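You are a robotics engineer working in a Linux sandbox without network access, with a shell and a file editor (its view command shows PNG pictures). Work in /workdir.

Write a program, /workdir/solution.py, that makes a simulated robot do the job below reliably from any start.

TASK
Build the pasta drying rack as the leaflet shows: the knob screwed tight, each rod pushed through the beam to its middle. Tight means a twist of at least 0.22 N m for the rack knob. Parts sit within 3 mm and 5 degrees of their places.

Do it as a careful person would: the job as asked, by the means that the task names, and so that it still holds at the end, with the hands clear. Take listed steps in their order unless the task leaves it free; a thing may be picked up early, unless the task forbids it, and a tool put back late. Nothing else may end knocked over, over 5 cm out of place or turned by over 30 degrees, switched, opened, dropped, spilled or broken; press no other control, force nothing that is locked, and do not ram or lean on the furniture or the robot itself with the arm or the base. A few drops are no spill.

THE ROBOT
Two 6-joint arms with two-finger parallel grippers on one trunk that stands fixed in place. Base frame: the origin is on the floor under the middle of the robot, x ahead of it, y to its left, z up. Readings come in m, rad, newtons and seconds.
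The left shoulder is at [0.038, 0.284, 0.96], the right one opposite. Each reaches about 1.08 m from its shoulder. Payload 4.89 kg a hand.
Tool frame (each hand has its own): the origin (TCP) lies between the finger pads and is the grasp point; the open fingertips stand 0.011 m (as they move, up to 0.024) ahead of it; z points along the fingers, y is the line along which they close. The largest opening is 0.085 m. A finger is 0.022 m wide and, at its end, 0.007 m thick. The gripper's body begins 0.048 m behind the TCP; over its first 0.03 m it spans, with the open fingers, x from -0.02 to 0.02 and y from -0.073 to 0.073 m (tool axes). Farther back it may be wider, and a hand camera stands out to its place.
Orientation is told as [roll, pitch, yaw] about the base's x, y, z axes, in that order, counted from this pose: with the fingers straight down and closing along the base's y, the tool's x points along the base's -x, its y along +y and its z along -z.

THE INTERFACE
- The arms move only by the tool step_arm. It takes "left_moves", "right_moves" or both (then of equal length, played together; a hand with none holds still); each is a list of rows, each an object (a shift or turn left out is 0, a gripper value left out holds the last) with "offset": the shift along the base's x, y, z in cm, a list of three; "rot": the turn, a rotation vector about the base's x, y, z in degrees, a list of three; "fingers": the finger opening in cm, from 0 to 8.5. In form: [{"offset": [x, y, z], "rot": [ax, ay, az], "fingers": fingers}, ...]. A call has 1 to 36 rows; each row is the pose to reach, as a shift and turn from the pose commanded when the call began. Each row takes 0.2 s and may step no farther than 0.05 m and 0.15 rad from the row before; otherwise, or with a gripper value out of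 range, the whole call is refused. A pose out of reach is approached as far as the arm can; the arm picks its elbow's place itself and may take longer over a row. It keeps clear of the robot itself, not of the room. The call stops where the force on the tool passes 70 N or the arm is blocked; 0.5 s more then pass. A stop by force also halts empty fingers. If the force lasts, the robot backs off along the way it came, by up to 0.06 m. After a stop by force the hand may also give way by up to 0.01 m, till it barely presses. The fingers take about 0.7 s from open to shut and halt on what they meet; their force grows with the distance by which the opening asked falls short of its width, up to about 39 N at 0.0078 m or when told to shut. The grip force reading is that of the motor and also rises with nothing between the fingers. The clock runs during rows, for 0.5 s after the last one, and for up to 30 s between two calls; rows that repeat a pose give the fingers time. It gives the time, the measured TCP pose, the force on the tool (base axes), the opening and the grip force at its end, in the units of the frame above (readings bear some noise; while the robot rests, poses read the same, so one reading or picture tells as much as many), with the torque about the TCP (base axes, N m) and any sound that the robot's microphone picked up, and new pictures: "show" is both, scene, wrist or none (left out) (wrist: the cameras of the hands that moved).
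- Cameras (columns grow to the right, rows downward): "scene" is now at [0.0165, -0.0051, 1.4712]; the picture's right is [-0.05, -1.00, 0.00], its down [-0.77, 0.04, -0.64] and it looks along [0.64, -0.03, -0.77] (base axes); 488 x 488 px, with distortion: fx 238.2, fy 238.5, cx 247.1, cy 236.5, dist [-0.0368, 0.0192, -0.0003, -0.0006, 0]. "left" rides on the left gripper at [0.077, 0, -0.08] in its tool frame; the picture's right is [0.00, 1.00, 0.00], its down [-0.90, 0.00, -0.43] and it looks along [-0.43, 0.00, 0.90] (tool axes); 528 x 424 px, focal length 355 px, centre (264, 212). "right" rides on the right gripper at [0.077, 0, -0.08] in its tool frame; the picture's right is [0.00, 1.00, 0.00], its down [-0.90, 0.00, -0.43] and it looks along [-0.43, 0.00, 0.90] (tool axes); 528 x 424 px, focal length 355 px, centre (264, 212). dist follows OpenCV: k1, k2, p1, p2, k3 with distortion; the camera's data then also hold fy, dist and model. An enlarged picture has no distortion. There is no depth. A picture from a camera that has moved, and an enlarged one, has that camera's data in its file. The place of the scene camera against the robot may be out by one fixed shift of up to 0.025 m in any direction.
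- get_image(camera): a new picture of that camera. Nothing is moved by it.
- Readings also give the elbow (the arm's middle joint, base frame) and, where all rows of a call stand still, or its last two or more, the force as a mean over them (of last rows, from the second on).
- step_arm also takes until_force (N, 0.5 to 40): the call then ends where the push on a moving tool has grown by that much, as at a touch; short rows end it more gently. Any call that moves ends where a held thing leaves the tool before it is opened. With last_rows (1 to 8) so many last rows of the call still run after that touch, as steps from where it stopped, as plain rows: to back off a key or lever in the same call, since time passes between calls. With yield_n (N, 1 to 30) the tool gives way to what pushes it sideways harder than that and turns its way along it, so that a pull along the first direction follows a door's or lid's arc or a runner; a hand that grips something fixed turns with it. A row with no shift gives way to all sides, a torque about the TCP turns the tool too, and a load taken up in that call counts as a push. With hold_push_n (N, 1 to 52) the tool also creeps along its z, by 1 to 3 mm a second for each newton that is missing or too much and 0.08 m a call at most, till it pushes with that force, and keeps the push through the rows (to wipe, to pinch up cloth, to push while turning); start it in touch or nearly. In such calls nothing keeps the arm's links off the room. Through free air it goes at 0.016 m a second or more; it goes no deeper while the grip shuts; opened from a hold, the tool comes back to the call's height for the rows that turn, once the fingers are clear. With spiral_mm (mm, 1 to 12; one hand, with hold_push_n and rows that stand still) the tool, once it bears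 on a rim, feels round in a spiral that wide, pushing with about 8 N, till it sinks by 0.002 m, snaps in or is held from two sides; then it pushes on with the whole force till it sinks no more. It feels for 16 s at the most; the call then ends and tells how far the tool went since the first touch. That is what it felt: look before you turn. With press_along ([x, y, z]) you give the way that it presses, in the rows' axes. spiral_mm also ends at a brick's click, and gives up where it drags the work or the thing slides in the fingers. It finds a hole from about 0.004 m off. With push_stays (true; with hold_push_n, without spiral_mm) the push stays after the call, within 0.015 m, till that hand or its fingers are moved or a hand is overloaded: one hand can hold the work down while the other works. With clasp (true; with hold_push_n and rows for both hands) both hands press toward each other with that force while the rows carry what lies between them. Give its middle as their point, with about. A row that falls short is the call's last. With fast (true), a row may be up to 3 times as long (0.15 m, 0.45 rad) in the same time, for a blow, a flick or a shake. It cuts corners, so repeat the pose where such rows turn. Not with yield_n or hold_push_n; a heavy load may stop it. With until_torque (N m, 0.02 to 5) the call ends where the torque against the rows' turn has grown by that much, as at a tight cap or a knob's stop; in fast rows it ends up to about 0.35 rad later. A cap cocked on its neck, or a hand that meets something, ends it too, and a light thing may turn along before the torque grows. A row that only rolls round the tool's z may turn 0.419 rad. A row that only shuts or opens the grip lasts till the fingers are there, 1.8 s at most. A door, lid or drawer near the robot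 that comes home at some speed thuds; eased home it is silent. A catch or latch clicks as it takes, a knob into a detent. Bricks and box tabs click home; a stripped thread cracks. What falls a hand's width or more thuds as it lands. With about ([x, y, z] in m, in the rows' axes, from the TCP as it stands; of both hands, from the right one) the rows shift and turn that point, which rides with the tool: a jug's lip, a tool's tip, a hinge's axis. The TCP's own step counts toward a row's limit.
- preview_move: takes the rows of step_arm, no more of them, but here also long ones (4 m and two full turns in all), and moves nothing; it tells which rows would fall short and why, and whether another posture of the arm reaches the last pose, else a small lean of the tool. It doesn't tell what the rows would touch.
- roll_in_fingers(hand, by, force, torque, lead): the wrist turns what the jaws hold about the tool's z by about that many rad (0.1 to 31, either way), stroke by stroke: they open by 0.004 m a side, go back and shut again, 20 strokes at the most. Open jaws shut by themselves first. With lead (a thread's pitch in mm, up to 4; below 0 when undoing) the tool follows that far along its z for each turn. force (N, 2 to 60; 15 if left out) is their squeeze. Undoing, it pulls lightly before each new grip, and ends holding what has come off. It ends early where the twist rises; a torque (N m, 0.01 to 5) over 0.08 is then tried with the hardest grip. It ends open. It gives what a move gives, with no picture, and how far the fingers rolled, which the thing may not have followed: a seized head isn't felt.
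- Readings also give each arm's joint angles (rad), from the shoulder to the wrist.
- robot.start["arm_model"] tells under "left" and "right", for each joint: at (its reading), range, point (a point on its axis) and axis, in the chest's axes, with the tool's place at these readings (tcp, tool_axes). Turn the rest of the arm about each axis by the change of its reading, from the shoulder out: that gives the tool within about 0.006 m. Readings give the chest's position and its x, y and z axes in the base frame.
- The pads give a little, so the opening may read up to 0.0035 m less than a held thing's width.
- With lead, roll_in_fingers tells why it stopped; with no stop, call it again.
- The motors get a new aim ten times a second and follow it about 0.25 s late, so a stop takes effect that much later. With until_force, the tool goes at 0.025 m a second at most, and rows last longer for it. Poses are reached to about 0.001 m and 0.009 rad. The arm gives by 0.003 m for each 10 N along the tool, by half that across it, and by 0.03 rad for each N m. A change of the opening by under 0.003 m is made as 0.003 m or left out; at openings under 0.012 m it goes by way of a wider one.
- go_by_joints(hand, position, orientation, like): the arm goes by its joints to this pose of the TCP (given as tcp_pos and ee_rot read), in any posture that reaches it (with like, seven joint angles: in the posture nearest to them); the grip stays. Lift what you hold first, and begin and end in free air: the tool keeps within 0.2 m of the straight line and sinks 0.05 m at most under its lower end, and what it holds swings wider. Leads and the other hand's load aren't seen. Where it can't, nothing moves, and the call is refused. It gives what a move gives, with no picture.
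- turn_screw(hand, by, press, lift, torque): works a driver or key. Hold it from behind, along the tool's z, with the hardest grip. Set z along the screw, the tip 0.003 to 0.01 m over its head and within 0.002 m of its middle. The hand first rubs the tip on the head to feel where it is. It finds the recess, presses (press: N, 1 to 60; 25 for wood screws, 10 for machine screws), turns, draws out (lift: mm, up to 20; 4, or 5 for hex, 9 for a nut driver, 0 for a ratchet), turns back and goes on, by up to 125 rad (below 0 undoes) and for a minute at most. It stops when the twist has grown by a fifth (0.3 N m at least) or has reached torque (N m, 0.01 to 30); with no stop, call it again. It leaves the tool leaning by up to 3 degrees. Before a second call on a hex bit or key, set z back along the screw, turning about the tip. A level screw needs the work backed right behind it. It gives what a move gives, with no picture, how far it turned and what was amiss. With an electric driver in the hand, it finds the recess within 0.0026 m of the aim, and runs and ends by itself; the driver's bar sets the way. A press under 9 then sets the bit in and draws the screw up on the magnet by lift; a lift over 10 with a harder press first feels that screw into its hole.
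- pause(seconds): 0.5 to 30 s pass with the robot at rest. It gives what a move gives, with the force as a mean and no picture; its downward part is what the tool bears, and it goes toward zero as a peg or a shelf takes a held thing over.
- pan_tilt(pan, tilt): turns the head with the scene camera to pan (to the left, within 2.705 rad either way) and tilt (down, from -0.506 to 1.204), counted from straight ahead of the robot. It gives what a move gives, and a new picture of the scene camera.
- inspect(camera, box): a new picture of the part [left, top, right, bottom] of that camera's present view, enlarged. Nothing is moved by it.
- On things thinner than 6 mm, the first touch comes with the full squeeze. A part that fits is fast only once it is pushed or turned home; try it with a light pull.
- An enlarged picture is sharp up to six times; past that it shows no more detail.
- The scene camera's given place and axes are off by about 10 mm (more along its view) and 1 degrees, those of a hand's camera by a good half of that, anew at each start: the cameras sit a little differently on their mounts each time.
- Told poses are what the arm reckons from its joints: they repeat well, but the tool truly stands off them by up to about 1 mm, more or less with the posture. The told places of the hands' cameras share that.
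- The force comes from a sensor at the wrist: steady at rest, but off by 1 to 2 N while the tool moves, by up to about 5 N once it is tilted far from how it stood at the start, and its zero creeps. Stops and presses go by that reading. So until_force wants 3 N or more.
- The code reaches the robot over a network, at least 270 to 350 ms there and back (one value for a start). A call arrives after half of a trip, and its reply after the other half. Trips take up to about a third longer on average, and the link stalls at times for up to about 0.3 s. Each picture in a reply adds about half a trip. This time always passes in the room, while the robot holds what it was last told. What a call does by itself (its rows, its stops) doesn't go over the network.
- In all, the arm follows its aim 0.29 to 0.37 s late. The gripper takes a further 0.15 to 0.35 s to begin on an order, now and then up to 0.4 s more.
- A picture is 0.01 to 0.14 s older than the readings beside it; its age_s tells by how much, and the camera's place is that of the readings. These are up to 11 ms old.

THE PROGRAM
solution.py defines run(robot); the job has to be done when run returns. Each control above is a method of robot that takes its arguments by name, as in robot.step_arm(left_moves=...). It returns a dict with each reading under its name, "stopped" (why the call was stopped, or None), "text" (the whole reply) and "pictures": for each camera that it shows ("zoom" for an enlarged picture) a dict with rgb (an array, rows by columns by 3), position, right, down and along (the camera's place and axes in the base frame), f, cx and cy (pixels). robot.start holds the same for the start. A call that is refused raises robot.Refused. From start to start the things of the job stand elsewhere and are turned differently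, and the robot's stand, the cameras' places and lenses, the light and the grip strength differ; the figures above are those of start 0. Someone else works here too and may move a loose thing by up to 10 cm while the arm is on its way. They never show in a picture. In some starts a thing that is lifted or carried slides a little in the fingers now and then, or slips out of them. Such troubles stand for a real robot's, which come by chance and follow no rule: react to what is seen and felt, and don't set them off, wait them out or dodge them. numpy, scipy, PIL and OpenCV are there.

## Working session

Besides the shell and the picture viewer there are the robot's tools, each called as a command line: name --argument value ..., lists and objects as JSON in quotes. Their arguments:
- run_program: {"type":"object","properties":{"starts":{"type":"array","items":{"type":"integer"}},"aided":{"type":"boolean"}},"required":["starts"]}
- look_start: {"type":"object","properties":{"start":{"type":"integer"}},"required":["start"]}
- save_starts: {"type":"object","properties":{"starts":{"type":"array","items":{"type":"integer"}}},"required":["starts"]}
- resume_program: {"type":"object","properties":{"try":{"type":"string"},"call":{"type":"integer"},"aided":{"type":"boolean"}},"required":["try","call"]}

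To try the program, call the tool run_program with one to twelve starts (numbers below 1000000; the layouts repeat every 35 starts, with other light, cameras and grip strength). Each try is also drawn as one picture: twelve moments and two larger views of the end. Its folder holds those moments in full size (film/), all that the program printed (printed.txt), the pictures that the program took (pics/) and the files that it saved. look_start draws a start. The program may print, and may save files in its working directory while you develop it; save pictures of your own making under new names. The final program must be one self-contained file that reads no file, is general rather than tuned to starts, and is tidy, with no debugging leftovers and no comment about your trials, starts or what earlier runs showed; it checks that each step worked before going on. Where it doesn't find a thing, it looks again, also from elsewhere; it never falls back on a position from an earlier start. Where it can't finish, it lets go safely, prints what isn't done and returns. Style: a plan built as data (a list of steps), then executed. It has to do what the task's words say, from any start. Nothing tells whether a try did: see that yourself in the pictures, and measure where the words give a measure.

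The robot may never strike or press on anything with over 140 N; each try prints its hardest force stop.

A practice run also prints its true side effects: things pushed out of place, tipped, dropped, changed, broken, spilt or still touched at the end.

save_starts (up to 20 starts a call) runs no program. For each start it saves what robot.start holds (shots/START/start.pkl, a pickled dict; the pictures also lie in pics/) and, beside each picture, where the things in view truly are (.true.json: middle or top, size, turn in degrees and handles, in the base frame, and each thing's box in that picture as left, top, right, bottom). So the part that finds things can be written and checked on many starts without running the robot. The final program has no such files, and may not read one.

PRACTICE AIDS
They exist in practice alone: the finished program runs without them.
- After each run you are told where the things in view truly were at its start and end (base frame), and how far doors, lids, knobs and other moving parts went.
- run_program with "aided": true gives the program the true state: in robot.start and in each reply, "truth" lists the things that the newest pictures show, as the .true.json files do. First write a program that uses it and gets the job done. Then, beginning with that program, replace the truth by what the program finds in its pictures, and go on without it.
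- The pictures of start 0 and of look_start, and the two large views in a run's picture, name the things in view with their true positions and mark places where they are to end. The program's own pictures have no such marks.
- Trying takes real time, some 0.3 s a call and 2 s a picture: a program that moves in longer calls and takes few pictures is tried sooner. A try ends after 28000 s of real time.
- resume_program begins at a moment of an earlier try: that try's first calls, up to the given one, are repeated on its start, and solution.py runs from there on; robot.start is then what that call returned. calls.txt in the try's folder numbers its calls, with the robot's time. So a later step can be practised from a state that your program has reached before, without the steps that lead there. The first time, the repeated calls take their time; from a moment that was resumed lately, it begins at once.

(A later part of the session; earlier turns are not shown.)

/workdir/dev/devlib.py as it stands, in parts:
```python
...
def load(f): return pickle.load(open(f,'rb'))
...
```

```bash
cd /workdir; ls; ls dev; cat dev/a_geom.py dev/b_vision.py
```

```text
dev
pics
runs
shots
solution.py
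start0
a_geom.py
b_vision.py
c_parts.py
devlib.py
fing.pkl
kin.py
lib0.py
lib1.py
mont.py
mounts.pkl
pm.py
t_cal.py
t_dims.py
t_fing.py
"""Builds the pasta drying rack: base, post, beam, spacer ring, knob and six rods."""
from collections import namedtuple

import cv2
import numpy as np
from scipy.spatial.transform import Rotation

# ---------------------------------------------------------------- poses

X, Y, Z = np.eye(3)
inv = np.linalg.inv
norm = np.linalg.norm


def pose(at=(0, 0, 0), axes=np.eye(3)):
    out = np.eye(4)
    out[:3, :3], out[:3, 3] = axes, at
    return out


def shift(x=0.0, y=0.0, z=0.0):
    return pose((x, y, z))


def turn(axis, degrees):
    return pose(axes=cv2.Rodrigues(np.radians(degrees) * np.asarray(axis, float))[0])


def twist(six):
    """The pose with this shift (m) and rotation vector (rad)."""
    return pose(six[:3], cv2.Rodrigues(np.asarray(six[3:], float))[0])


def rotvec(axes):
    return Rotation.from_matrix(axes[:3, :3]).as_rotvec()


def apply(frame, points):
    return np.asarray(points, float) @ frame[:3, :3].T + frame[:3, 3]


def gap(a, b):
    """Distance (m) and angle (degrees) between two poses."""
    return norm(a[:3, 3] - b[:3, 3]), np.degrees(norm(rotvec(a[:3, :3] @ b[:3, :3].T)))


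def between(a, b, share):
    axes = cv2.Rodrigues(share * rotvec(b[:3, :3] @ a[:3, :3].T))[0] @ a[:3, :3]
    return pose(a[:3, 3] + share * (b[:3, 3] - a[:3, 3]), axes)


def heading(vector):
    return np.degrees(np.arctan2(vector[1], vector[0]))


def wrap(degrees, period=360):
    return (degrees + period / 2) % period - period / 2


DOWN = pose(axes=np.diag([-1.0, 1.0, -1.0]))


def hand_pose(at, yaw=0.0, pitch=0.0, roll=0.0):
    """Fingers down at a point; a pitch below zero points them ahead, along the yaw."""
    return pose(at) @ turn(Z, yaw) @ turn(Y, pitch) @ turn(X, roll) @ DOWN


# ---------------------------------------------------------------- pictures

class View:
    """A picture and the pose of the camera that took it."""

    def __init__(self, picture, camera, tool=None, screens=()):
        self.rgb = picture["rgb"].astype(np.float32)
        self.smooth = cv2.GaussianBlur(self.rgb, (0, 0), 0.7)
        self.f = picture["f"]
        self.centre = np.array([picture["cx"], picture["cy"]]) - 0.5
        self.size = np.array(self.rgb.shape[1::-1])
        self.camera, self.tool, self.screens = camera, tool, list(screens)

    def pixels(self, points, frame=np.eye(4)):
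        local = apply(inv(self.camera) @ frame, points)
        return self.centre + self.f * local[..., :2] / np.maximum(local[..., 2:], 1e-3)

    def holds(self, pixels, margin=3):
        return np.all((pixels > margin) & (pixels < self.size - 1 - margin), axis=-1)

    def colours(self, pixels):
        flat = np.asarray(pixels, np.float32).reshape(len(pixels), -1, 2)
        out = cv2.remap(self.smooth, flat, None, cv2.INTER_LINEAR, borderMode=cv2.BORDER_REPLICATE)
        return out.reshape(np.shape(pixels)[:-1] + (3,))

    def sees(self, points):
        """Which of these points lie in the picture and behind no screen."""
        return self.holds(self.pixels(points)) & ~hidden(points, self.camera[:3, 3], self.screens)


Block = namedtuple("Block", "frame half")


def block(low, high):
    low, high = np.minimum(low, high), np.maximum(low, high)
    return Block(pose((low + high) / 2), (high - low) / 2)


def placed(frame, blocks, grow=0.0):
    return [Block(frame @ b.frame, b.half + grow) for b in blocks]


def hidden(points, eye, blocks):
    """For each point: does the line of sight pass through one of the blocks?"""
    out = np.zeros(len(points), bool)
    for frame, half in blocks:
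        back = inv(frame)
        start = apply(back, eye)
        way = apply(back, points) - start
        way[np.abs(way) < 1e-9] = 1e-9
        a, b = (-half - start) / way, (half - start) / way
        enter, leave = np.minimum(a, b).max(1), np.maximum(a, b).min(1)
        out |= (enter < leave) & (enter < 1) & (leave > 0)
    return out


# ---------------------------------------------------------------- outlines and their fit

def line(a, b, spacing=0.002, inset=0.0012):
    """Points and tangents along a straight edge, without its very ends."""
    a, b = np.array(a, float), np.array(b, float)
    length = norm(b - a)
    way = (b - a) / length
    inset = min(inset, length / 4)
    steps = np.linspace(inset, length - inset, max(2, int(length / spacing)))
    return np.hstack([a + steps[:, None] * way, np.tile(way, (len(steps), 1))])


def circle(centre, radius, u=X, v=Y, count=28):
    angles = (np.arange(count) + 0.5) * 2 * np.pi / count
    cos, sin = np.cos(angles)[:, None], np.sin(angles)[:, None]
    return np.hstack([np.asarray(centre) + radius * (cos * u + sin * v), cos * v - sin * u])


def square(half, z, spacing=0.002):
    corners = [(half, half, z), (-half, half, z), (-half, -half, z), (half, -half, z)]
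    return np.vstack([line(corners[k - 1], corners[k], spacing) for k in range(4)])


def box_edges(low, high, eye, spacing=0.004):
    """The edges of a box that border on a face which the eye sees at not too flat an angle."""
    ends = np.array([low, high], float)
    reach = norm(eye - ends.mean(0))
    facing = np.array([ends[0] - eye, eye - ends[1]]) / reach
    out = []
    for along in range(3):
        i, j = (along + 1) % 3, (along + 2) % 3
        for m in range(2):
            for n in range(2):
                if max(facing[m, i], facing[n, j]) > 0.1:
                    a = ends[0].copy()
                    a[i], a[j] = ends[m, i], ends[n, j]
                    b = a.copy()
                    b[along] = ends[1, along]
                    out.append(line(a, b, spacing))
    return np.vstack(out)


def flanks(a, b, radius, eye, spacing=0.002):
    """The two lines that bound a cylinder as the eye sees it."""
    a, b = np.array(a, float), np.array(b, float)
    way = (b - a) / norm(b - a)
    toward = eye - a - (eye - a) @ way * way
    cos = min(1.0, radius / norm(toward))
    toward /= norm(toward)
    side = np.cross(way, toward) * np.sqrt(1 - cos ** 2)
    return np.vstack([line(a + radius * (cos * toward + s * side), b + radius * (cos * toward + s * side), spacing)
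                      for s in (1, -1)])


def facing_arc(ring, centre, eye, least=0.15):
    """The part of a circle on a cylinder that looks toward the eye."""
    out, sight = ring[:, :3] - centre, eye - ring[:, :3]
    return ring[np.sum(out * sight, 1) > least * norm(out, axis=1) * norm(sight, axis=1)]


Match = namedtuple("Match", "points normals targets weights")


def edge_strength(view, pixels, normals, offsets):
    """How sharply the colour changes across each edge sample, at these offsets from it."""
    along = normals[:, ::-1] * (1, -1)
    grid = (pixels[:, None, None] + offsets[None, :, None, None] * normals[:, None, None]
            + np.array([-1.5, 0, 1.5])[None, None, :, None] * along[:, None, None])
    profile = view.colours(grid).mean(2)
    change = norm(np.gradient(profile, offsets, axis=1), axis=2)
    return change / (30 + profile.mean((1, 2))[:, None]) * 100


def visible_outline(view, outline, frame):
    """Points of the outline that the view shows, their pixels and their normals in the picture."""
    edges = outline(apply(inv(frame), view.camera[:3, 3]))
    points = edges[:, :3]
    pixels = view.pixels(points, frame)
    along = view.pixels(points + 1e-4 * edges[:, 3:], frame) - pixels
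    keep = view.sees(apply(frame, points)) & (norm(along, axis=1) > 1e-9)
    along = along[keep] / norm(along[keep], axis=1)[:, None]
    return points[keep], pixels[keep], along[:, ::-1] * (1, -1)


def match(view, outline, frame, reach):
    """For each outline point the nearest clear edge in the picture, within reach (pixels)."""
    points, pixels, normals = visible_outline(view, outline, frame)
    if not len(points):
        return Match(points, normals, pixels, np.zeros(0))
    offsets = np.arange(-np.ceil(reach) - 1, np.ceil(reach) + 1.1, 0.5)
    strength = edge_strength(view, pixels, normals, offsets)
    inner = strength[:, 1:-1]
    peaks = (inner >= strength[:, :-2]) & (inner > strength[:, 2:]) & (inner > 2.0)
    merit = peaks * np.sqrt(np.minimum(inner, 25)) * np.exp(-0.5 * (offsets[1:-1] / reach) ** 2)
    best, rows = merit.argmax(1) + 1, np.arange(len(points))
    before, top, after = (strength[rows, best + k] for k in (-1, 0, 1))
    found = offsets[best] + 0.25 * (before - after) / np.minimum(before - 2 * top + after, -1e-6)
    weights = (merit.max(1) > 0) * np.minimum(top / 8, 1)
    return Match(points, normals, pixels + np.clip(found, -reach - 1, reach + 1)[:, None] * normals, weights)


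def misses(view, found, frame):
    return np.sum((view.pixels(found.points, frame) - found.targets) * found.normals, 1)


def pixels_per_metre(view, outline, frame):
    points = visible_outline(view, outline, frame)[0]
    return view.f / np.median(apply(inv(view.camera) @ frame, points)[:, 2]) if len(points) else view.f


Fit = namedtuple("Fit", "pose support count")


def fit(outline, views, guess, freedom, reach=0.003, carriers=None, centre=None):
    """Moves a pose till its outline lies on the edges in the views.

    freedom is the expected spread of the pose about centre (or the guess) along and about its own axes, in m and
    degrees. With carriers, the pose counts from a frame that stood at these poses for the views.
    """
    spread = np.array(freedom, float) * [1, 1, 1, *[np.pi / 180] * 3]
    free = np.flatnonzero(spread)
    carriers = carriers or [np.eye(4)] * len(views)
    outlines = outline if isinstance(outline, list) else [outline] * len(views)
    centre = guess if centre is None else centre
    scales = [pixels_per_metre(v, o, c @ guess) for v, o, c in zip(views, outlines, carriers)]
    now = guess
    for share in (1, 0.7, 0.45, 0.3, 0.18, 0.1, 0.05, 0.05):
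        reaches = [np.clip(share * reach * s, 1.5, 45) for s in scales]
        found = [match(v, o, c @ now, r) for v, o, c, r in zip(views, outlines, carriers, reaches)]
        weights = np.concatenate([m.weights for m in found])
        limits = np.concatenate([np.full(len(m.points), r) for m, r in zip(found, reaches)])
        if np.count_nonzero(weights) < 8:
            return Fit(now, 0.0, len(weights))

        def residual(at):
            return np.concatenate([misses(v, m, c @ at) for v, m, c in zip(views, found, carriers)])

        for _ in range(3):
            miss = residual(now)
            slope = np.stack([(residual(now @ twist(1e-5 * np.eye(6)[k])) - miss) / 1e-5 for k in free], 1)
            trust = weights / (1 + (miss / (0.35 * limits)) ** 2) / (0.7 * limits) ** 2
            away = inv(centre) @ now
            away = np.r_[away[:3, 3], rotvec(away)][free]
            step = np.zeros(6)
            step[free] = -np.linalg.solve(slope.T @ (slope * trust[:, None]) + np.diag(spread[free] ** -2),
                                          slope.T @ (trust * miss) + away / spread[free] ** 2)
            now = now @ twist(step)
    return Fit(now, float(np.mean((weights > 0.25) & (np.abs(residual(now)) < 0.8 * limits))), len(weights))
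```

```bash
cd /workdir; cat dev/c_parts.py dev/devlib.py dev/kin.py; cat solution.py
```

```text
# ---------------------------------------------------------------- the parts
# Base, beam, spacer and knob count from the middle of their underside, the post from its foot (z toward the stud),
# a rod from its middle (x along it).

PLATE_HALF, PLATE_TOP, BOSS_HALF, BOSS_TOP, SOCKET_HALF, SOCKET_FLOOR = 0.095, 0.020, 0.032, 0.036, 0.0124, 0.010
POST_HALF, POST_TOP, STUD_TOP, STUD_RADIUS = 0.012, 0.235, 0.277, 0.003
BEAM_HALF, BEAM_SIDE, BEAM_TOP, NOTCH_HALF, NOTCH_DEPTH = 0.14, 0.013, 0.030, 0.0123, 0.006
HOLES, HOLE_HEIGHT, HOLE_RADIUS, BORE_RADIUS = (0.04, -0.04, 0.08, -0.08, 0.12, -0.12), 0.017, 0.00535, 0.0035
SPACER_RADIUS, SPACER_TOP = 0.0125, 0.008
KNOB_RADIUS, KNOB_TOP, KNOB_FLAT, KNOB_BAND, KNOB_NECK = 0.017, 0.027, 0.013, (0.010, 0.023), 0.012
ROD_RADIUS, ROD_HALF, BAND_HALF, ROD_CHAMFER = 0.005, 0.12, 0.013, 0.0015


def base_outline(eye):
    return np.vstack([square(PLATE_HALF, PLATE_TOP, 0.005), square(BOSS_HALF, BOSS_TOP, 0.003),
                      square(SOCKET_HALF, BOSS_TOP, 0.0015)])


def post_outline(eye):
    body = box_edges((-POST_HALF, -POST_HALF, 0), (POST_HALF, POST_HALF, POST_TOP), eye, 0.002)
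    stud = flanks((0, 0, POST_TOP + 0.002), (0, 0, STUD_TOP - 0.002), STUD_RADIUS, eye)
    core = block((-0.011, -0.011, 0.001), (0.011, 0.011, POST_TOP - 0.001))
    return np.vstack([body, stud[~hidden(stud[:, :3], eye, [core])]])


def beam_outline(eye):
    edges = box_edges((-BEAM_HALF, -BEAM_SIDE, 0), (BEAM_HALF, BEAM_SIDE, BEAM_TOP), eye, 0.003)
    out = [edges[(np.abs(edges[:, 0]) > NOTCH_HALF + 0.001) | (edges[:, 2] > NOTCH_DEPTH)]]
    if eye[2] - BEAM_TOP > 0.2 * norm(eye):
        out.append(circle((0, 0, BEAM_TOP), BORE_RADIUS, count=20))
    side = np.sign(eye[1]) * BEAM_SIDE
    for x in HOLES:
        if abs(eye[1]) - BEAM_SIDE > 0.3 * norm(eye - x * X):
            out.append(circle((x, side, HOLE_HEIGHT), HOLE_RADIUS, X, Z, 20))
    return np.vstack(out)


def spacer_outline(eye):
    return np.vstack([circle((0, 0, SPACER_TOP), SPACER_RADIUS, count=48), circle((0, 0, SPACER_TOP), BORE_RADIUS),
                      facing_arc(circle((0, 0, 0), SPACER_RADIUS, count=32), np.zeros(3), eye, 0.3)])


def knob_outline(eye):
    low, high = KNOB_BAND
    shoulder = circle((0, 0, high), KNOB_RADIUS, count=56)
    sight = eye - shoulder[:, :3]
    slope = shoulder[:, :3] * (1, 1, 0) / KNOB_RADIUS + Z
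    out = [circle((0, 0, KNOB_TOP), KNOB_FLAT, count=32), shoulder[np.sum(slope * sight, 1) > 0],
           facing_arc(circle((0, 0, low), KNOB_RADIUS, count=48), low * Z, eye, 0.2)]
    if norm(eye[:2]) > 0.4 * norm(eye):
        out.append(flanks(low * Z, high * Z, KNOB_RADIUS, eye, 0.001))
    return np.vstack(out)


def rod_outline(eye):
    end = ROD_HALF - ROD_CHAMFER
    out = [flanks(-end * X, end * X, ROD_RADIUS, eye)]
    for x in (BAND_HALF, -BAND_HALF):
        out.append(facing_arc(circle(x * X, ROD_RADIUS, Y, Z, 40), x * X, eye, 0.3))
    return np.vstack(out)


def upright_block(half_x, half_y, bottom, top):
    return block((-half_x, -half_y, bottom), (half_x, half_y, top))


Kind = namedtuple("Kind", "name outline blocks width")
BASE = Kind("base", base_outline, [upright_block(PLATE_HALF, PLATE_HALF, 0, PLATE_TOP),
                                   upright_block(BOSS_HALF, BOSS_HALF, PLATE_TOP, BOSS_TOP)], 2 * BOSS_HALF)
POST = Kind("post", post_outline, [upright_block(POST_HALF, POST_HALF, 0, POST_TOP),
                                   upright_block(STUD_RADIUS, STUD_RADIUS, POST_TOP, STUD_TOP)], 2 * POST_HALF)
BEAM = Kind("beam", beam_outline, [upright_block(BEAM_HALF, BEAM_SIDE, 0, BEAM_TOP)], 2 * BEAM_SIDE)
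SPACER = Kind("spacer", spacer_outline, [upright_block(0.012, 0.012, 0, SPACER_TOP)], 0.024)
KNOB = Kind("knob", knob_outline, [upright_block(0.016, 0.016, 0, KNOB_TOP)], 2 * KNOB_RADIUS)
ROD = Kind("rod", rod_outline, [upright_block(ROD_HALF, ROD_RADIUS, -ROD_RADIUS, ROD_RADIUS)], 2 * ROD_RADIUS)


# ---------------------------------------------------------------- the gripper

OPEN = 0.085
PAD_HALF, PAD_LENGTH, PAD_THICK, PAD_CORNER, PAD_RUBBER = 0.011, 0.0376, 0.00667, 0.0048, 0.00157
NOMINAL_MOUNT = shift(0.077, 0, -0.0795) @ turn(Y, -25.45) @ turn(Z, 90)


def fingertip(opening):
    """How far the fingertips stand ahead of the TCP; they swing on an arc as they close."""
    return np.sqrt(0.057 ** 2 - (opening / 2 - 0.00555) ** 2) - 0.03211


def pad_outline(opening):
    def outline(eye):
        out = []
        tip = fingertip(opening)
        corner = np.array([PAD_HALF - PAD_CORNER, 0, tip - PAD_CORNER])
        for side in (1, -1):
            def at(x, outward, back):
                return x, side * (opening / 2 + 0.00013 + outward), tip - back

            crest = flanks(corner + Y * side * (opening / 2 + 0.001), corner + Y * side * (opening / 2 + 0.0065),
                           PAD_CORNER, eye, 0.0004)
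            out += [crest[crest[:, 2] > corner[2]],
                    line(at(-PAD_HALF, 0, 0.006), at(-PAD_HALF, 0, 0.036), 0.001),
                    line(at(-0.006, 0, 0), at(0.006, 0, 0), 0.001),
                    line(at(-PAD_HALF, 0, PAD_LENGTH), at(-PAD_HALF, 0.0024, PAD_LENGTH), 0.0005),
                    line(at(PAD_HALF, 0.002, PAD_LENGTH), at(PAD_HALF, PAD_THICK, PAD_LENGTH), 0.0004),
                    line(at(PAD_HALF, PAD_THICK, 0.005), at(PAD_HALF, PAD_THICK, 0.036), 0.001),
                    line(at(PAD_HALF, PAD_RUBBER, 0.005), at(PAD_HALF, PAD_RUBBER, 0.036), 0.001)]
        return np.vstack(out)
    return outline


def finger_screens(opening):
    """Blocks that cover the fingers in a picture."""
    tip, inner = fingertip(opening), opening / 2 - 0.0006
    return [block((-x, side * inner, back), (x, side * (inner + thick), front)) for side in (1, -1)
            for x, thick, back, front in ((0.0118, 0.0085, -0.03, tip + 0.0008), (0.009, 0.018, -0.04, tip - 0.005),
                                          (0.021, 0.04, -0.07, tip - 0.036))]


def hand_balls(opening):
    """Centres and radii of balls that fill the hand, in the tool frame."""
    tip, half = fingertip(opening), opening / 2
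    balls = [(0, 0, -0.075, 0.027), (0, 0, -0.11, 0.042), (0, 0, -0.15, 0.042), (0, 0, -0.19, 0.046),
             (0, 0, -0.242, 0.062), (0.077, 0, -0.09, 0.03), (0.045, 0, -0.11, 0.025)]
    for side in (1, -1):
        balls += [(x, side * (half + 0.0035), tip - back, 0.0035) for x in (-0.007, 0, 0.007) for back in (0.004, 0.01)]
        balls += [(x, side * (half + 0.007), tip - 0.021, 0.007) for x in (-0.005, 0.005)]
        balls += [(0, side * (half + 0.011), tip - 0.04, 0.013), (0, side * (half / 2 + 0.032), -0.062, 0.021)]
    return np.array(balls)


def clearance(balls, blocks):
    """The least distance between any of the balls and any of the blocks."""
    least = np.inf
    for frame, half in blocks:
        out = np.abs((balls[:, :3] - frame[:3, 3]) @ frame[:3, :3]) - half
        least = min(least, np.min(norm(np.maximum(out, 0), axis=1) + np.minimum(out.max(1), 0) - balls[:, 3]))
    return least


def fill(blocks, spacing=0.015):
    """Points (balls of no size) over the faces of the blocks."""
    out = []
    for frame, half in blocks:
        grid = np.stack(np.meshgrid(*[np.linspace(-h, h, 2 + int(2 * h / spacing)) for h in half]), -1).reshape(-1, 3)
        out.append(apply(frame, grid))
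    return np.pad(np.vstack(out), ((0, 0), (0, 1)))


def sweep(view, outline, frame, candidates, blur):
    """Of the candidate moves of a pose, the one that brings its outline nearest to edges in the view."""
    points, _, normals = visible_outline(view, outline, frame)
    if not len(points):
        return frame
    image = np.log(20 + cv2.GaussianBlur(view.rgb, (0, 0), 1.2))
    dx, dy = (cv2.Sobel(image, cv2.CV_32F, *way) / 8 for way in ((1, 0), (0, 1)))
    angles = np.arange(8) * np.pi / 8
    maps = np.stack([cv2.GaussianBlur(np.minimum(norm(dx * float(np.cos(a)) + dy * float(np.sin(a)), axis=2), 0.1),
                                      (0, 0), blur) for a in angles])
    which = np.round(np.arctan2(normals[:, 1], normals[:, 0]) / np.pi * 8).astype(int) % 8
    local = inv(view.camera) @ frame @ candidates
    moved = np.einsum("cij,pj->cpi", local[:, :3, :3], points) + local[:, None, :3, 3]
    pixels = np.round(view.centre + view.f * moved[..., :2] / np.maximum(moved[..., 2:], 1e-3)).astype(int)
    inside = view.holds(pixels, 0)
    pixels *= inside[..., None]
    return frame @ candidates[np.argmax(np.sum(maps[which, pixels[..., 1], pixels[..., 0]] * inside, 1))]


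def lattice(*ranges):
    """Poses on a grid: for each of x, y, z (m) and the turns about them (degrees) a half range and a step."""
    ranges = list(ranges) + [None] * (6 - len(ranges))
    axes = [np.zeros(1) if r is None else np.arange(-round(r[0] / r[1]), round(r[0] / r[1]) + 1) * r[1] for r in ranges]
    grid = np.stack(np.meshgrid(*axes), -1).reshape(-1, 6)
    out = np.tile(np.eye(4), (len(grid), 1, 1))
    out[:, :3, 3], out[:, :3, :3] = grid[:, :3], Rotation.from_rotvec(np.radians(grid[:, 3:])).as_matrix()
    return out


def find_mount(shots):
    """The camera's pose on the hand, from pictures of the empty fingers: (picture, opening) pairs."""
    views = [View(picture, NOMINAL_MOUNT) for picture, _ in shots]
    outlines = [pad_outline(opening) for _, opening in shots]
    tool = sweep(views[0], lambda eye: outlines[0](eye)[::2], np.eye(4), lattice(*[(0.024, 0.0015)] * 3), 2.0)
    fitted = fit(outlines[0], views[:1], tool, (0.01, 0.01, 0.01, 1, 1, 1), 0.002)
    fitted = fit(outlines, views, fitted.pose, (0.01, 0.01, 0.01, 1, 1, 1), 0.0007)
    return inv(fitted.pose) @ NOMINAL_MOUNT, fitted.support
import pickle,glob,json
from a_geom import *
np.set_printoptions(precision=4,suppress=True,linewidth=170)
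def load(f): return pickle.load(open(f,'rb'))
def told_cam(P): 
    A=np.array([P['right'],P['down'],P['along']]).T
    return pose(P['position'],Rotation.from_matrix(A).as_matrix())
def told_tool(last,h): return pose(last[h+'_tcp_pos'],Rotation.from_euler('xyz',last[h+'_ee_rot']).as_matrix())@DOWN
exec(open('/workdir/dev/b_vision.py').read())
exec(open('/workdir/dev/c_parts.py').read())
NOM=shift(0.077,0,-0.0795)@turn(Y,-25.45)@turn(Z,90)
def draw(view,outline,frame,scale=2,img=None,col=(255,0,255)):
    if img is None: img=cv2.resize(view.rgb.clip(0,255).astype(np.uint8),None,fx=scale,fy=scale,interpolation=cv2.INTER_CUBIC)
    pts,px,n=visible_outline(view,outline,frame)
    for p in px: cv2.circle(img,tuple(np.round(((p+0.5)*scale-0.5)*8).astype(int)),6,col,-1,cv2.LINE_AA,3)
    return img
def show(ims,cols=2,name='/workdir/pics/m.png'):
    h=max(i.shape[0] for i in ims); w=max(i.shape[1] for i in ims)
    M=np.zeros((h*((len(ims)+cols-1)//cols),w*cols,3),np.uint8)
    for k,i in enumerate(ims): M[(k//cols)*h:(k//cols)*h+i.shape[0],(k%cols)*w:(k%cols)*w+i.shape[1]]=i
    cv2.imwrite(name,M[...,::-1])
def fingers(op):
    return [block((-0.016,s*(op/2-0.005),-0.04),(0.016,s*(op/2+0.03),0.028)) for s in(1,-1)]
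import numpy as np, pickle
from lib0 import *
d=pickle.load(open('/workdir/shots/0/start.pkl','rb'))
class Arm:
    def __init__(s,m,chest):
        k=[i for i,a in enumerate(m['axis']) if np.linalg.norm(a)>0.5]
        s.k=k; s.at=np.array(m['at'])[k]; s.range=np.array(m['range'])[k]
        s.pt=np.array(m['point'])[k]+chest; s.ax=np.array(m['axis'])[k]; s.ax/=np.linalg.norm(s.ax,axis=1)[:,None]
        s.tcp=np.array(m['tcp'])+chest; s.R=np.array(m['tool_axes']).T
    def fk(s,q):
        R=np.eye(3); t=np.zeros(3); P=[];A=[]
        for p,a,dq in zip(s.pt,s.ax,q-s.at):
            P.append(R@p+t); A.append(R@a)
            Ri=cv2.Rodrigues(a*dq)[0]
            t=t+R@(p-Ri@p); R=R@Ri
        return R@s.tcp+t,R@s.R,np.array(P),np.array(A)
    def ik(s,p,R,q=None):
        q=s.at.copy() if q is None else q.copy()
        for i in range(60):
            pc,Rc,P,A=s.fk(q)
            e=np.r_[p-pc,0.3*cv2.Rodrigues(R@Rc.T)[0].ravel()]
            if np.linalg.norm(e)<2e-4: return q
            J=np.vstack([np.cross(A,pc-P).T,0.3*A.T])
            dq=J.T@np.linalg.solve(J@J.T+1e-4*np.eye(6),e)
            q=np.clip(q+dq*min(1,0.4/np.abs(dq).max()),s.range[:,0],s.range[:,1])
        return None
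arms={h:Arm(d['arm_model'][h],np.array(d['chest position'])) for h in ('left','right')}
if __name__=='__main__':
    a=arms['left']
    print(a.fk(np.array([0.326, 1.096, 1.323, 4.077, 1.721, -0.012]))[::2])
    for h in arms:
      for z,name in((0.76,'table'),(1.03,'knob')):
        print(h,name)
        for y in (-0.4,-0.2,-0.1,0,0.1,0.2,0.4):
            xs=[x for x in np.arange(0.5,1.1,0.01) if (q:=arms[h].ik(np.array([x,y,z]),R0)) is not None and q[2]>0.25]
            print(y,round(max(xs),2) if xs else None,end=' | ')
        print()
import numpy as np, pickle, cv2
from scipy.spatial.transform import Rotation as Rot
R0=np.diag([-1.,1.,-1.])
def rv(v): return Rot.from_rotvec(v).as_matrix()
def Rx(a): return rv([np.radians(a),0,0])
def Ry(a): return rv([0,np.radians(a),0])
def Rz(a): return rv([0,0,np.radians(a)])
def logR(R): return Rot.from_matrix(R).as_rotvec()
class Bot:
    def __init__(s,robot):
        s.r=robot; s.last=robot.start; s.n=0
        s.cmd={h:s.pose(h) for h in('left','right')}
    def pose(s,h):
        return np.array(s.last[h+'_tcp_pos']), Rot.from_euler('xyz',s.last[h+'_ee_rot']).as_matrix()@R0
    def rows(s,h,p,R,step=0.04,rstep=0.13):
        p0,Ra=s.cmd[h]; d=np.array(p)-p0; w=logR(R@Ra.T)
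        n=max(1,int(np.ceil(max(np.linalg.norm(d)/step,np.linalg.norm(w)/rstep))))
        return [dict(offset=(d*100*k/n).tolist(),rot=np.degrees(w*k/n).tolist()) for k in range(1,n+1)]
    def rep(s,h,tag=''):
        pp,RR=s.pose(h); p,R=s.cmd[h]
        print(h,tag,np.round(p,4),'err',np.round((pp-p)*1000,1),np.round(np.degrees(logR(RR@R.T)),2),s.last['stopped'],'F',s.last[h+'_wrist_force'],'t',s.last['clock'])
    def go(s,h,p,R=None,f=None,step=0.04,**kw):
        if R is None: R=s.cmd[h][1]
        rows=s.rows(h,p,R,step)
        if f is not None:
            for r in rows: r['fingers']=f*100
        s.last=s.r.step_arm(**{h+'_moves':rows[:36]},**kw)
        s.cmd[h]=(np.array(p,float),R)
        s.rep(h,'go')
        if s.last['stopped']: print(s.last['text']); s.cmd[h]=s.pose(h)
        return s.last
    def grip(s,h,f):
        s.last=s.r.step_arm(**{h+'_moves':[dict(fingers=f*100)]})
        print(h,'grip',f,s.last[h+'_opening'],s.last[h+'_grip_force'],s.last['stopped'])
    def pic(s,cam,box=None,name=None):
        r=s.r.get_image(camera=cam) if box is None else s.r.inspect(camera=cam,box=[int(b) for b in box])
        P=list(r['pictures'].values())[0]
        s.n+=1
        pickle.dump(dict(pic=P,cam=cam,box=box,last={k:v for k,v in s.last.items() if k!='pictures'},truth=r.get('truth')),open(f'p{s.n:03d}_{name or cam}.pkl','wb'))
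        return P
    def zoom_at(s,cam,P,X,half):
        d=np.array(X)-np.array(P['position']); z=d@P['along']
        u=P['cx']+P['f']*(d@P['right'])/z; v=P['cy']+P['f']*(d@P['down'])/z
        hw=half*P['f']/z; hh=hw*424/528
        return s.pic(cam,[max(0,u-hw),max(0,v-hh),min(528,u+hw),min(424,v+hh)],'zoom')
def look_pose(target,dist,R):
    c=np.array([0.077,0,-0.08]); a=np.array([-0.43,0,0.903])
    return np.array(target)-R@(c+a*dist)
def run(robot):
    b=Bot(robot)
    T={t['name']:t for t in robot.start['truth'][::-1]}
    base=np.array(T['pasta rack base']['centre']); base[2]=0.765
    b.go('right',[0.45,-0.5,1.1])
    for h,sg in (('left',1),('right',-1)):
        az=np.degrees(np.arctan2(base[1]-sg*0.42,base[0]-0.06))
        for k,(yaw,pitch,roll,dist) in enumerate(((0,-15,0,0.3),(-70,0,-20,0.3),(70,0,20,0.3),(0,-35,0,0.28),(20,-15,25,0.36),(-20,-15,-25,0.36),(0,-15,0,0.42))):
            R=Rz(az+yaw)@Ry(pitch)@Rx(roll)@R0
            b.go(h,look_pose(base,dist,R),R)
            b.last=robot.pause(seconds=0.5)
            P=b.pic(h,name='base_'+h)
        R=Ry(20)@R0
        b.go(h,[0.68,sg*0.5,0.88],R)
        for o in (0.085,0.06,0.04,0.025,0.012):
            b.grip(h,o)
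            b.last=robot.pause(seconds=0.5)
            b.pic(h,name='fing_'+h)
            if o in(0.04,0.025): b.pic(h,[132,212,396,424],name='fingz_'+h)
        b.grip(h,0.085)
        b.go(h,[0.45,sg*0.5,1.1],R0)
```

View /workdir/start0/pics/000_scene.png

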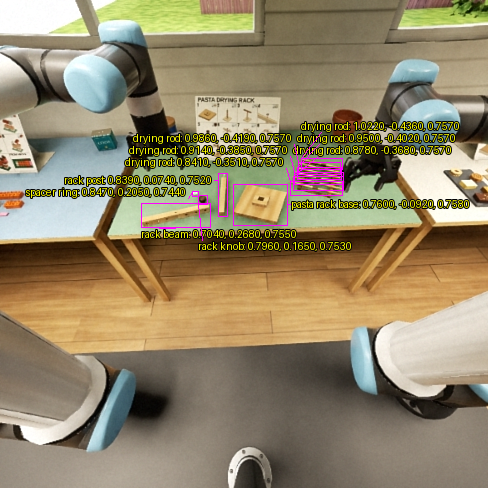

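```bash
cd /workdir; ls runs runs/005_start0 runs/007_start0 pics; cat dev/t_cal.py dev/t_fing.py | head -120; python -c "
import pickle,numpy as np
d=pickle.load(open('shots/0/start.pkl','rb'))
print(d.keys()); print(d['arm_model']); print({k:(v if k!='rgb' else v.shape) for k,v in d['pictures']['scene'].items()}); print(d['text'])"; cat shots/0/pics/000_scene.true.json
```

```text
pics:
m.png
m2.png

runs:
002_start0
003_start0
004_start0
005_start0
006_start0
007_start0
007_start11
007_start18
007_start9

runs/005_start0:
calls.txt
film
film.png
p001_left.pkl
p002_zoom.pkl
p003_left.pkl
p004_zoom.pkl
p005_left.pkl
p006_zoom.pkl
p007_left.pkl
p008_zoom.pkl
p009_left.pkl
p010_zoom.pkl
p011_left.pkl
p012_zoom.pkl
p013_left.pkl
p014_zoom.pkl
p015_left.pkl
p016_zoom.pkl
p017_left.pkl
p018_zoom.pkl
p019_left.pkl
p020_zoom.pkl
p021_zoom.pkl
p022_right.pkl
p023_zoom.pkl
p024_right.pkl
p025_zoom.pkl
p026_right.pkl
p027_zoom.pkl
pics
printed.txt
solution.py

runs/007_start0:
calls.txt
film
film.png
p001_base_left.pkl
p002_base_left.pkl
p003_base_left.pkl
p004_base_left.pkl
p005_base_left.pkl
p006_base_left.pkl
p007_base_left.pkl
p008_fing_left.pkl
p009_fing_left.pkl
p010_fing_left.pkl
p011_fingz_left.pkl
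p012_fing_left.pkl
p013_fingz_left.pkl
p014_fing_left.pkl
p015_base_right.pkl
p016_base_right.pkl
p017_base_right.pkl
p018_base_right.pkl
p019_base_right.pkl
p020_base_right.pkl
p021_base_right.pkl
p022_fing_right.pkl
p023_fing_right.pkl
p024_fing_right.pkl
p025_fingz_right.pkl
p026_fing_right.pkl
p027_fingz_right.pkl
p028_fing_right.pkl
pics
printed.txt
solution.py
from devlib import *
from scipy.optimize import least_squares
def base_outline(eye):
    return np.vstack([square(0.095,0.020,0.004),square(0.0125,0.036,0.0015)])
res={}
for run in sorted(glob.glob('../runs/007_*')):
  st=int(run.split('start')[1]); tr=[t for t in json.load(open(f'../shots/{st}/pics/000_scene.true.json'))['things'] if 'base' in t['name']][0]
  B0=pose([*tr['centre'][:2],0.74])@turn(Z,tr['yaw'])
  for h in('left','right'):
    ds=[load(f) for f in sorted(glob.glob(run+f'/p*_base_{h}.pkl'))]
    vs=[];ms=[];keep=[]
    for d in ds:
        C=told_cam(d['pic']); T=C@inv(NOM); v=View(d['pic'],C,T,placed(T,fingers(0.085)))
        best=max((fit(base_outline,[v],B0@shift(dx,dy),[.01,.01,.01,1,1,1],0.006) for dx in(-.005,0.005) for dy in (-.005,0.005)),key=lambda f:f.support)
        if best.support>0.85 and best.count>130:
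            m=match(v,base_outline,best.pose,1.5); ok=(m.weights>0.5)&(abs(misses(v,m,best.pose))<0.7)
            vs.append(v); ms.append(Match(*[a[ok] for a in m])); keep.append(d)
    for mode in('cam','tool'):
        Ts=[v.tool if mode=='cam' else told_tool(d['last'],h) for v,d in zip(vs,keep)]
        def r(x):
            out=[]
            for v,m,T in zip(vs,ms,Ts):
                v.camera=T@twist(np.r_[x[:3],0,0,0])@NOM@twist(np.r_[0,0,0,x[3:6]])
                out.append(misses(v,m,B0@twist(x[6:12])))
            return np.concatenate(out+[x[9:11]*3000])
        s=least_squares(r,np.zeros(12),x_scale=1e-3)
        print(st,h,len(vs),mode,'rms %.3f'%np.sqrt(np.mean(s.fun**2)),'mount',(s.x[:3]*1000).round(2),np.degrees(s.x[3:6]).round(2),'base',(B0[:3,:3]@s.x[6:9]*1000).round(2),np.degrees(s.x[9:12]).round(2))
        res[st,h,mode]=twist(np.r_[s.x[:3],0,0,0])@NOM@twist(np.r_[0,0,0,s.x[3:6]])
pickle.dump(res,open('mounts.pkl','wb'))
from devlib import *
from scipy.optimize import least_squares
Ms=pickle.load(open('mounts.pkl','rb'))
OPS=[85,60,40,25,12]
def pad(op,tip,dy,tilt,g,eye):
    half,length,thick,rad,sil=g
    out=[];lab=[]
    for s in(1,-1):
        F=shift(0,s*(op/2+dy),tip)@turn(X,s*tilt)
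        e=apply(inv(F),eye); c=np.array([half-rad,0,-rad]); w=(e-c)*[1,0,1]; d=norm(w); w/=d
        n=w*rad/d+np.array([-w[2],0,w[0]])*np.sqrt(1-(rad/d)**2); k=c+rad*n
        L=[]
        def ln(a,b,N): 
            a=np.array(a);b=np.array(b); t=np.linspace(0,1,N)[:,None]; return np.hstack([a+t*(b-a),np.tile((b-a)/norm(b-a),(N,1))])
        L.append(ln((-half,0,-0.007),(-half,0,-0.035),20))
        L.append(ln((-0.005,0,0),(0.005,0,0),8))
        L.append(ln((-half,s*0.0006,-length),(-half,s*0.0018,-length),3))
        L.append(ln(k+[0,s*0.0012,0],k+[0,s*0.0062,0],8))
        L.append(ln((half,s*thick,-0.006),(half,s*thick,-0.035),20))
        L.append(ln((half,s*sil,-0.006),(half,s*sil,-0.035),20))
        L.append(ln((half,s*0.003,-length),(half,s*0.006,-length),5))
        for i,l in enumerate(L): out.append(np.hstack([apply(F,l[:,:3]),l[:,3:]@F[:3,:3].T])); lab+=[i]*len(l)
    return np.vstack(out),np.array(lab)
if __name__=='__main__':
  data=[]
  keys=[(st,h) for st in(0,9,11,18) for h in('left','right')]
  for ki,(st,h) in enumerate(keys):
    for f in sorted(glob.glob(f'../runs/007_start{st}/p*_fing*_{h}.pkl')):
        d=load(f); op=d['last'][h+'_opening']; oi=int(np.argmin(abs(np.array(OPS)-op*1000)))
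        if oi==4: continue
        data.append((ki,oi,op,View(d['pic'],Ms[st,h,'cam'])))
  x0=np.r_[[0.011,0.0375,0.0075,0.005,0.002],[0.0107,0.0185,0.0222,0.0235],np.zeros(4),np.zeros(4),np.zeros(48)]
  sig=np.r_[[1e-3]*5,[2e-3]*4,[1e-3]*4,[1]*4,np.tile([7e-4]*3+[2e-3]*3,8)]
  def mount(x,ki): u=x[17+6*ki:23+6*ki]; return twist(np.r_[u[:3],0,0,0])@Ms[(*keys[ki],'cam')]@twist(np.r_[0,0,0,u[3:]])
  def model(x,ki,oi,op,v):
    v.camera=mount(x,ki); return pad(op,x[5+oi],x[9+oi],x[13+oi],x[:5],v.camera[:3,3])
  x=x0.copy()
  for reach in(5,3,2,1.5):
    ms=[]
    for ki,oi,op,v in data:
        E,lab=model(x,ki,oi,op,v); keep=v.holds(v.pixels(E[:,:3])); ms.append((keep,match(v,lambda e:E,np.eye(4),reach*v.f/355),lab[keep]))
    def r(x):
        out=[]
        for (ki,oi,op,v),(keep,m,lab) in zip(data,ms):
            E,_=model(x,ki,oi,op,v); out.append(m.weights*np.sum((v.pixels(E[keep,:3])-m.targets)*m.normals,1))
        return np.concatenate(out+[(x-x0)/sig*1.0])
    s=least_squares(r,x,x_scale=sig,loss='soft_l1',f_scale=0.3,max_nfev=8); x=s.x
    print(np.median(abs(s.fun)),x[:13]*1000,x[13:17])
  for ki,k in enumerate(keys): print(k,x[17+6*ki:20+6*ki]*1000,np.degrees(x[20+6*ki:23+6*ki]))
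  lab=np.concatenate([m[2] for m in ms]); w=np.concatenate([m[1].weights for m in ms]); rr=s.fun[:len(lab)]
  for i in range(7): print(i,np.mean(w[lab==i]>0.5),np.median(abs(rr[(lab==i)&(w>0.5)])))
  show([draw(v,lambda e:model(x,ki,oi,op,v)[0],np.eye(4),1.5) for ki,oi,op,v in (data[18],data[21],data[25],data[29])])
  pickle.dump((x,{k:mount(x,i) for i,k in enumerate(keys)}),open('fing.pkl','wb'))
dict_keys(['stopped', 'text', 'clock', 'left_tcp_pos', 'left_ee_rot', 'left_wrist_force', 'left_torque', 'left_opening', 'left_grip_force', 'left_joint angles', 'left_elbow', 'right_tcp_pos', 'right_ee_rot', 'right_wrist_force', 'right_torque', 'right_opening', 'right_grip_force', 'right_joint angles', 'right_elbow', 'chest position', 'chest axes', 'head pan, tilt', 'pictures', 'arm_model'])
{'left': {'at': [0.16301, 0.10315, 0.0, 1.59645, 1.6996, 1.56992, 0.16319], 'range': [[-2.96706, 2.96706], [-1.65806, 1.95477], [0.0, 0.0], [0.03491, 2.86234], [-1.15192, 4.76475], [-2.96706, 2.96706], [-3.05433, 3.05433]], 'point': [[0.06, 0.42, 0.0], [0.0376, 0.2838, 0.0], [0.0376, 0.2838, 0.0], [0.102, 0.406, 0.4227], [0.4856, 0.3429, 0.3724], [0.465, 0.2176, 0.3724], [0.5637, 0.2013, 0.2724]], 'axis': [[0.0, 0.0, -1.0], [0.1623, 0.9867, 0.0], [0.0, 0.0, 0.0], [0.1623, 0.9867, 0.0], [-0.1623, -0.9867, 0.0], [0.9867, -0.1623, 0.0001], [0.0, 0.0008, 1.0]], 'slides': [False, False, False, False, False, False, False], 'tcp': [0.5637, 0.2012, 0.1304], 'tool_axes': [[-1.0, -0.0002, 0.0], [-0.0002, 1.0, -0.0008], [0.0, -0.0008, -1.0]]}, 'right': {'at': [-0.1487, -0.0946, 0.0, 1.94325, 1.849, 1.57237, -0.14818], 'range': [[-2.96706, 2.96706], [-1.65806, 1.95477], [0.0, 0.0], [0.03491, 2.86234], [-1.15192, 4.76475], [-2.96706, 2.96706], [-3.05433, 3.05433]], 'point': [[0.06, -0.42, 0.0], [0.0804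, -0.2835, 0.0], [0.0804, -0.2835, 0.0], [0.0213, -0.4071, 0.4231], [0.3941, -0.463, 0.3156], [0.4129, -0.3374, 0.3156], [0.5118, -0.3523, 0.2156]], 'axis': [[0.0, 0.0, 1.0], [0.1481, 0.989, 0.0], [0.0, 0.0, 0.0], [0.1481, 0.989, 0.0], [-0.1481, -0.989, 0.0], [-0.989, 0.1481, -0.0002], [0.0, -0.0016, -1.0]], 'slides': [False, False, False, False, False, False, False], 'tcp': [0.5118, -0.3526, 0.0735], 'tool_axes': [[-1.0, 0.0004, 0.0], [0.0004, 1.0, -0.0016], [0.0, -0.0016, -1.0]]}}
{'position': array([ 0.0165, -0.0051,  1.4712]), 'right': array([-0.0502, -0.9987,  0.    ]), 'down': array([-0.7665,  0.0385, -0.6411]), 'along': array([ 0.6403, -0.0322, -0.7674]), 'f': 238.2, 'cx': 247.1, 'cy': 236.5, 'fy': 238.5, 'dist': array([-0.0368,  0.0192, -0.0003, -0.0006,  0.    ]), 'model': 'radial', 'age_s': 0.046, 'rgb': (488, 488, 3)}
clock: 0.0
left_tcp_pos: [0.5637, 0.2012, 1.0907]
left_ee_rot: [0.0, 0.0, 0.0]
left_wrist_force: [0.0, 0.0, 0.0]
left_torque: [0.0, 0.0, 0.0]
left_opening: 0.0851
left_grip_force: 0.0
left_joint angles: [0.162, 0.103, 0.0, 1.597, 1.7, 1.571, 0.164]
left_elbow: [0.102, 0.406, 1.3828]
right_tcp_pos: [0.5119, -0.3525, 1.0335]
right_ee_rot: [-0.002, 0.0, 0.0]
right_wrist_force: [0.0, 0.0, 0.0]
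right_torque: [0.0, 0.0, 0.0]
right_opening: 0.0851
right_grip_force: 0.0
right_joint angles: [-0.148, -0.094, 0.0, 1.943, 1.848, 1.573, -0.148]
right_elbow: [0.021, -0.407, 1.383]
chest position: [0.0001, 0.0, 0.96]
chest axes: [[1.0, 0.0, 0.0], [0.0, 1.0, 0.0], [0.0, 0.0, 1.0]]
head pan, tilt: [-0.051, 0.874]
{"time_s": 0.0, "things": [{"name": "pasta rack base", "centre": [0.76, -0.092, 0.758], "size": [0.19, 0.19, 0.036], "yaw": -21.0, "tilt": 0, "foot_top_z": [0.74, 0.776], "box": [233, 184, 287, 225]}, {"name": "rack post", "centre": [0.839, 0.074, 0.752], "size": [0.024, 0.024, 0.277], "yaw": -92.0, "tilt": 90, "foot_top_z": [0.74, 0.764], "box": [218, 173, 227, 216]}, {"name": "rack beam", "centre": [0.704, 0.268, 0.755], "size": [0.28, 0.026, 0.03], "yaw": 105.0, "tilt": 0, "foot_top_z": [0.74, 0.77], "box": [141, 203, 210, 227]}, {"name": "spacer ring", "centre": [0.847, 0.205, 0.744], "size": [0.024, 0.024, 0.009], "yaw": -158.0, "tilt": 0, "foot_top_z": [0.74, 0.749], "box": [192, 191, 198, 196]}, {"name": "drying rod", "centre": [0.841, -0.351, 0.757], "size": [0.01, 0.01, 0.24], "yaw": -25.0, "tilt": 90, "foot_top_z": [0.751, 0.763], "box": [290, 181, 342, 195]}, {"name": "drying rod", "centre": [0.878, -0.368, 0.757], "size": [0.01, 0.01, 0.24], "yaw": -25.0, "tilt": 90, "foot_top_z": [0.751, 0.763], "box": [293, 176, 343, 190]}, {"name": "drying rod", "centre": [0.914, -0.385, 0.757], "size": [0.01, 0.01, 0.24], "yaw": -25.0, "tilt": 90, "foot_top_z": [0.751, 0.763], "box": [294, 172, 343, 184]}, {"name": "drying rod", "centre": [0.95, -0.402, 0.757], "size": [0.01, 0.01, 0.24], "yaw": -25.0, "tilt": 90, "foot_top_z": [0.751, 0.763], "box": [297, 167, 341, 179]}, {"name": "drying rod", "centre": [0.986, -0.419, 0.757], "size": [0.01, 0.01, 0.24], "yaw": -25.0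, "tilt": 90, "foot_top_z": [0.751, 0.763], "box": [298, 162, 340, 174]}, {"name": "drying rod", "centre": [1.022, -0.436, 0.757], "size": [0.01, 0.01, 0.24], "yaw": -25.0, "tilt": 90, "foot_top_z": [0.751, 0.763], "box": [301, 158, 342, 169]}, {"name": "rack knob", "centre": [0.796, 0.165, 0.753], "size": [0.034, 0.034, 0.027], "yaw": -165.0, "tilt": 0, "foot_top_z": [0.74, 0.767], "box": [198, 195, 207, 204]}]}
```

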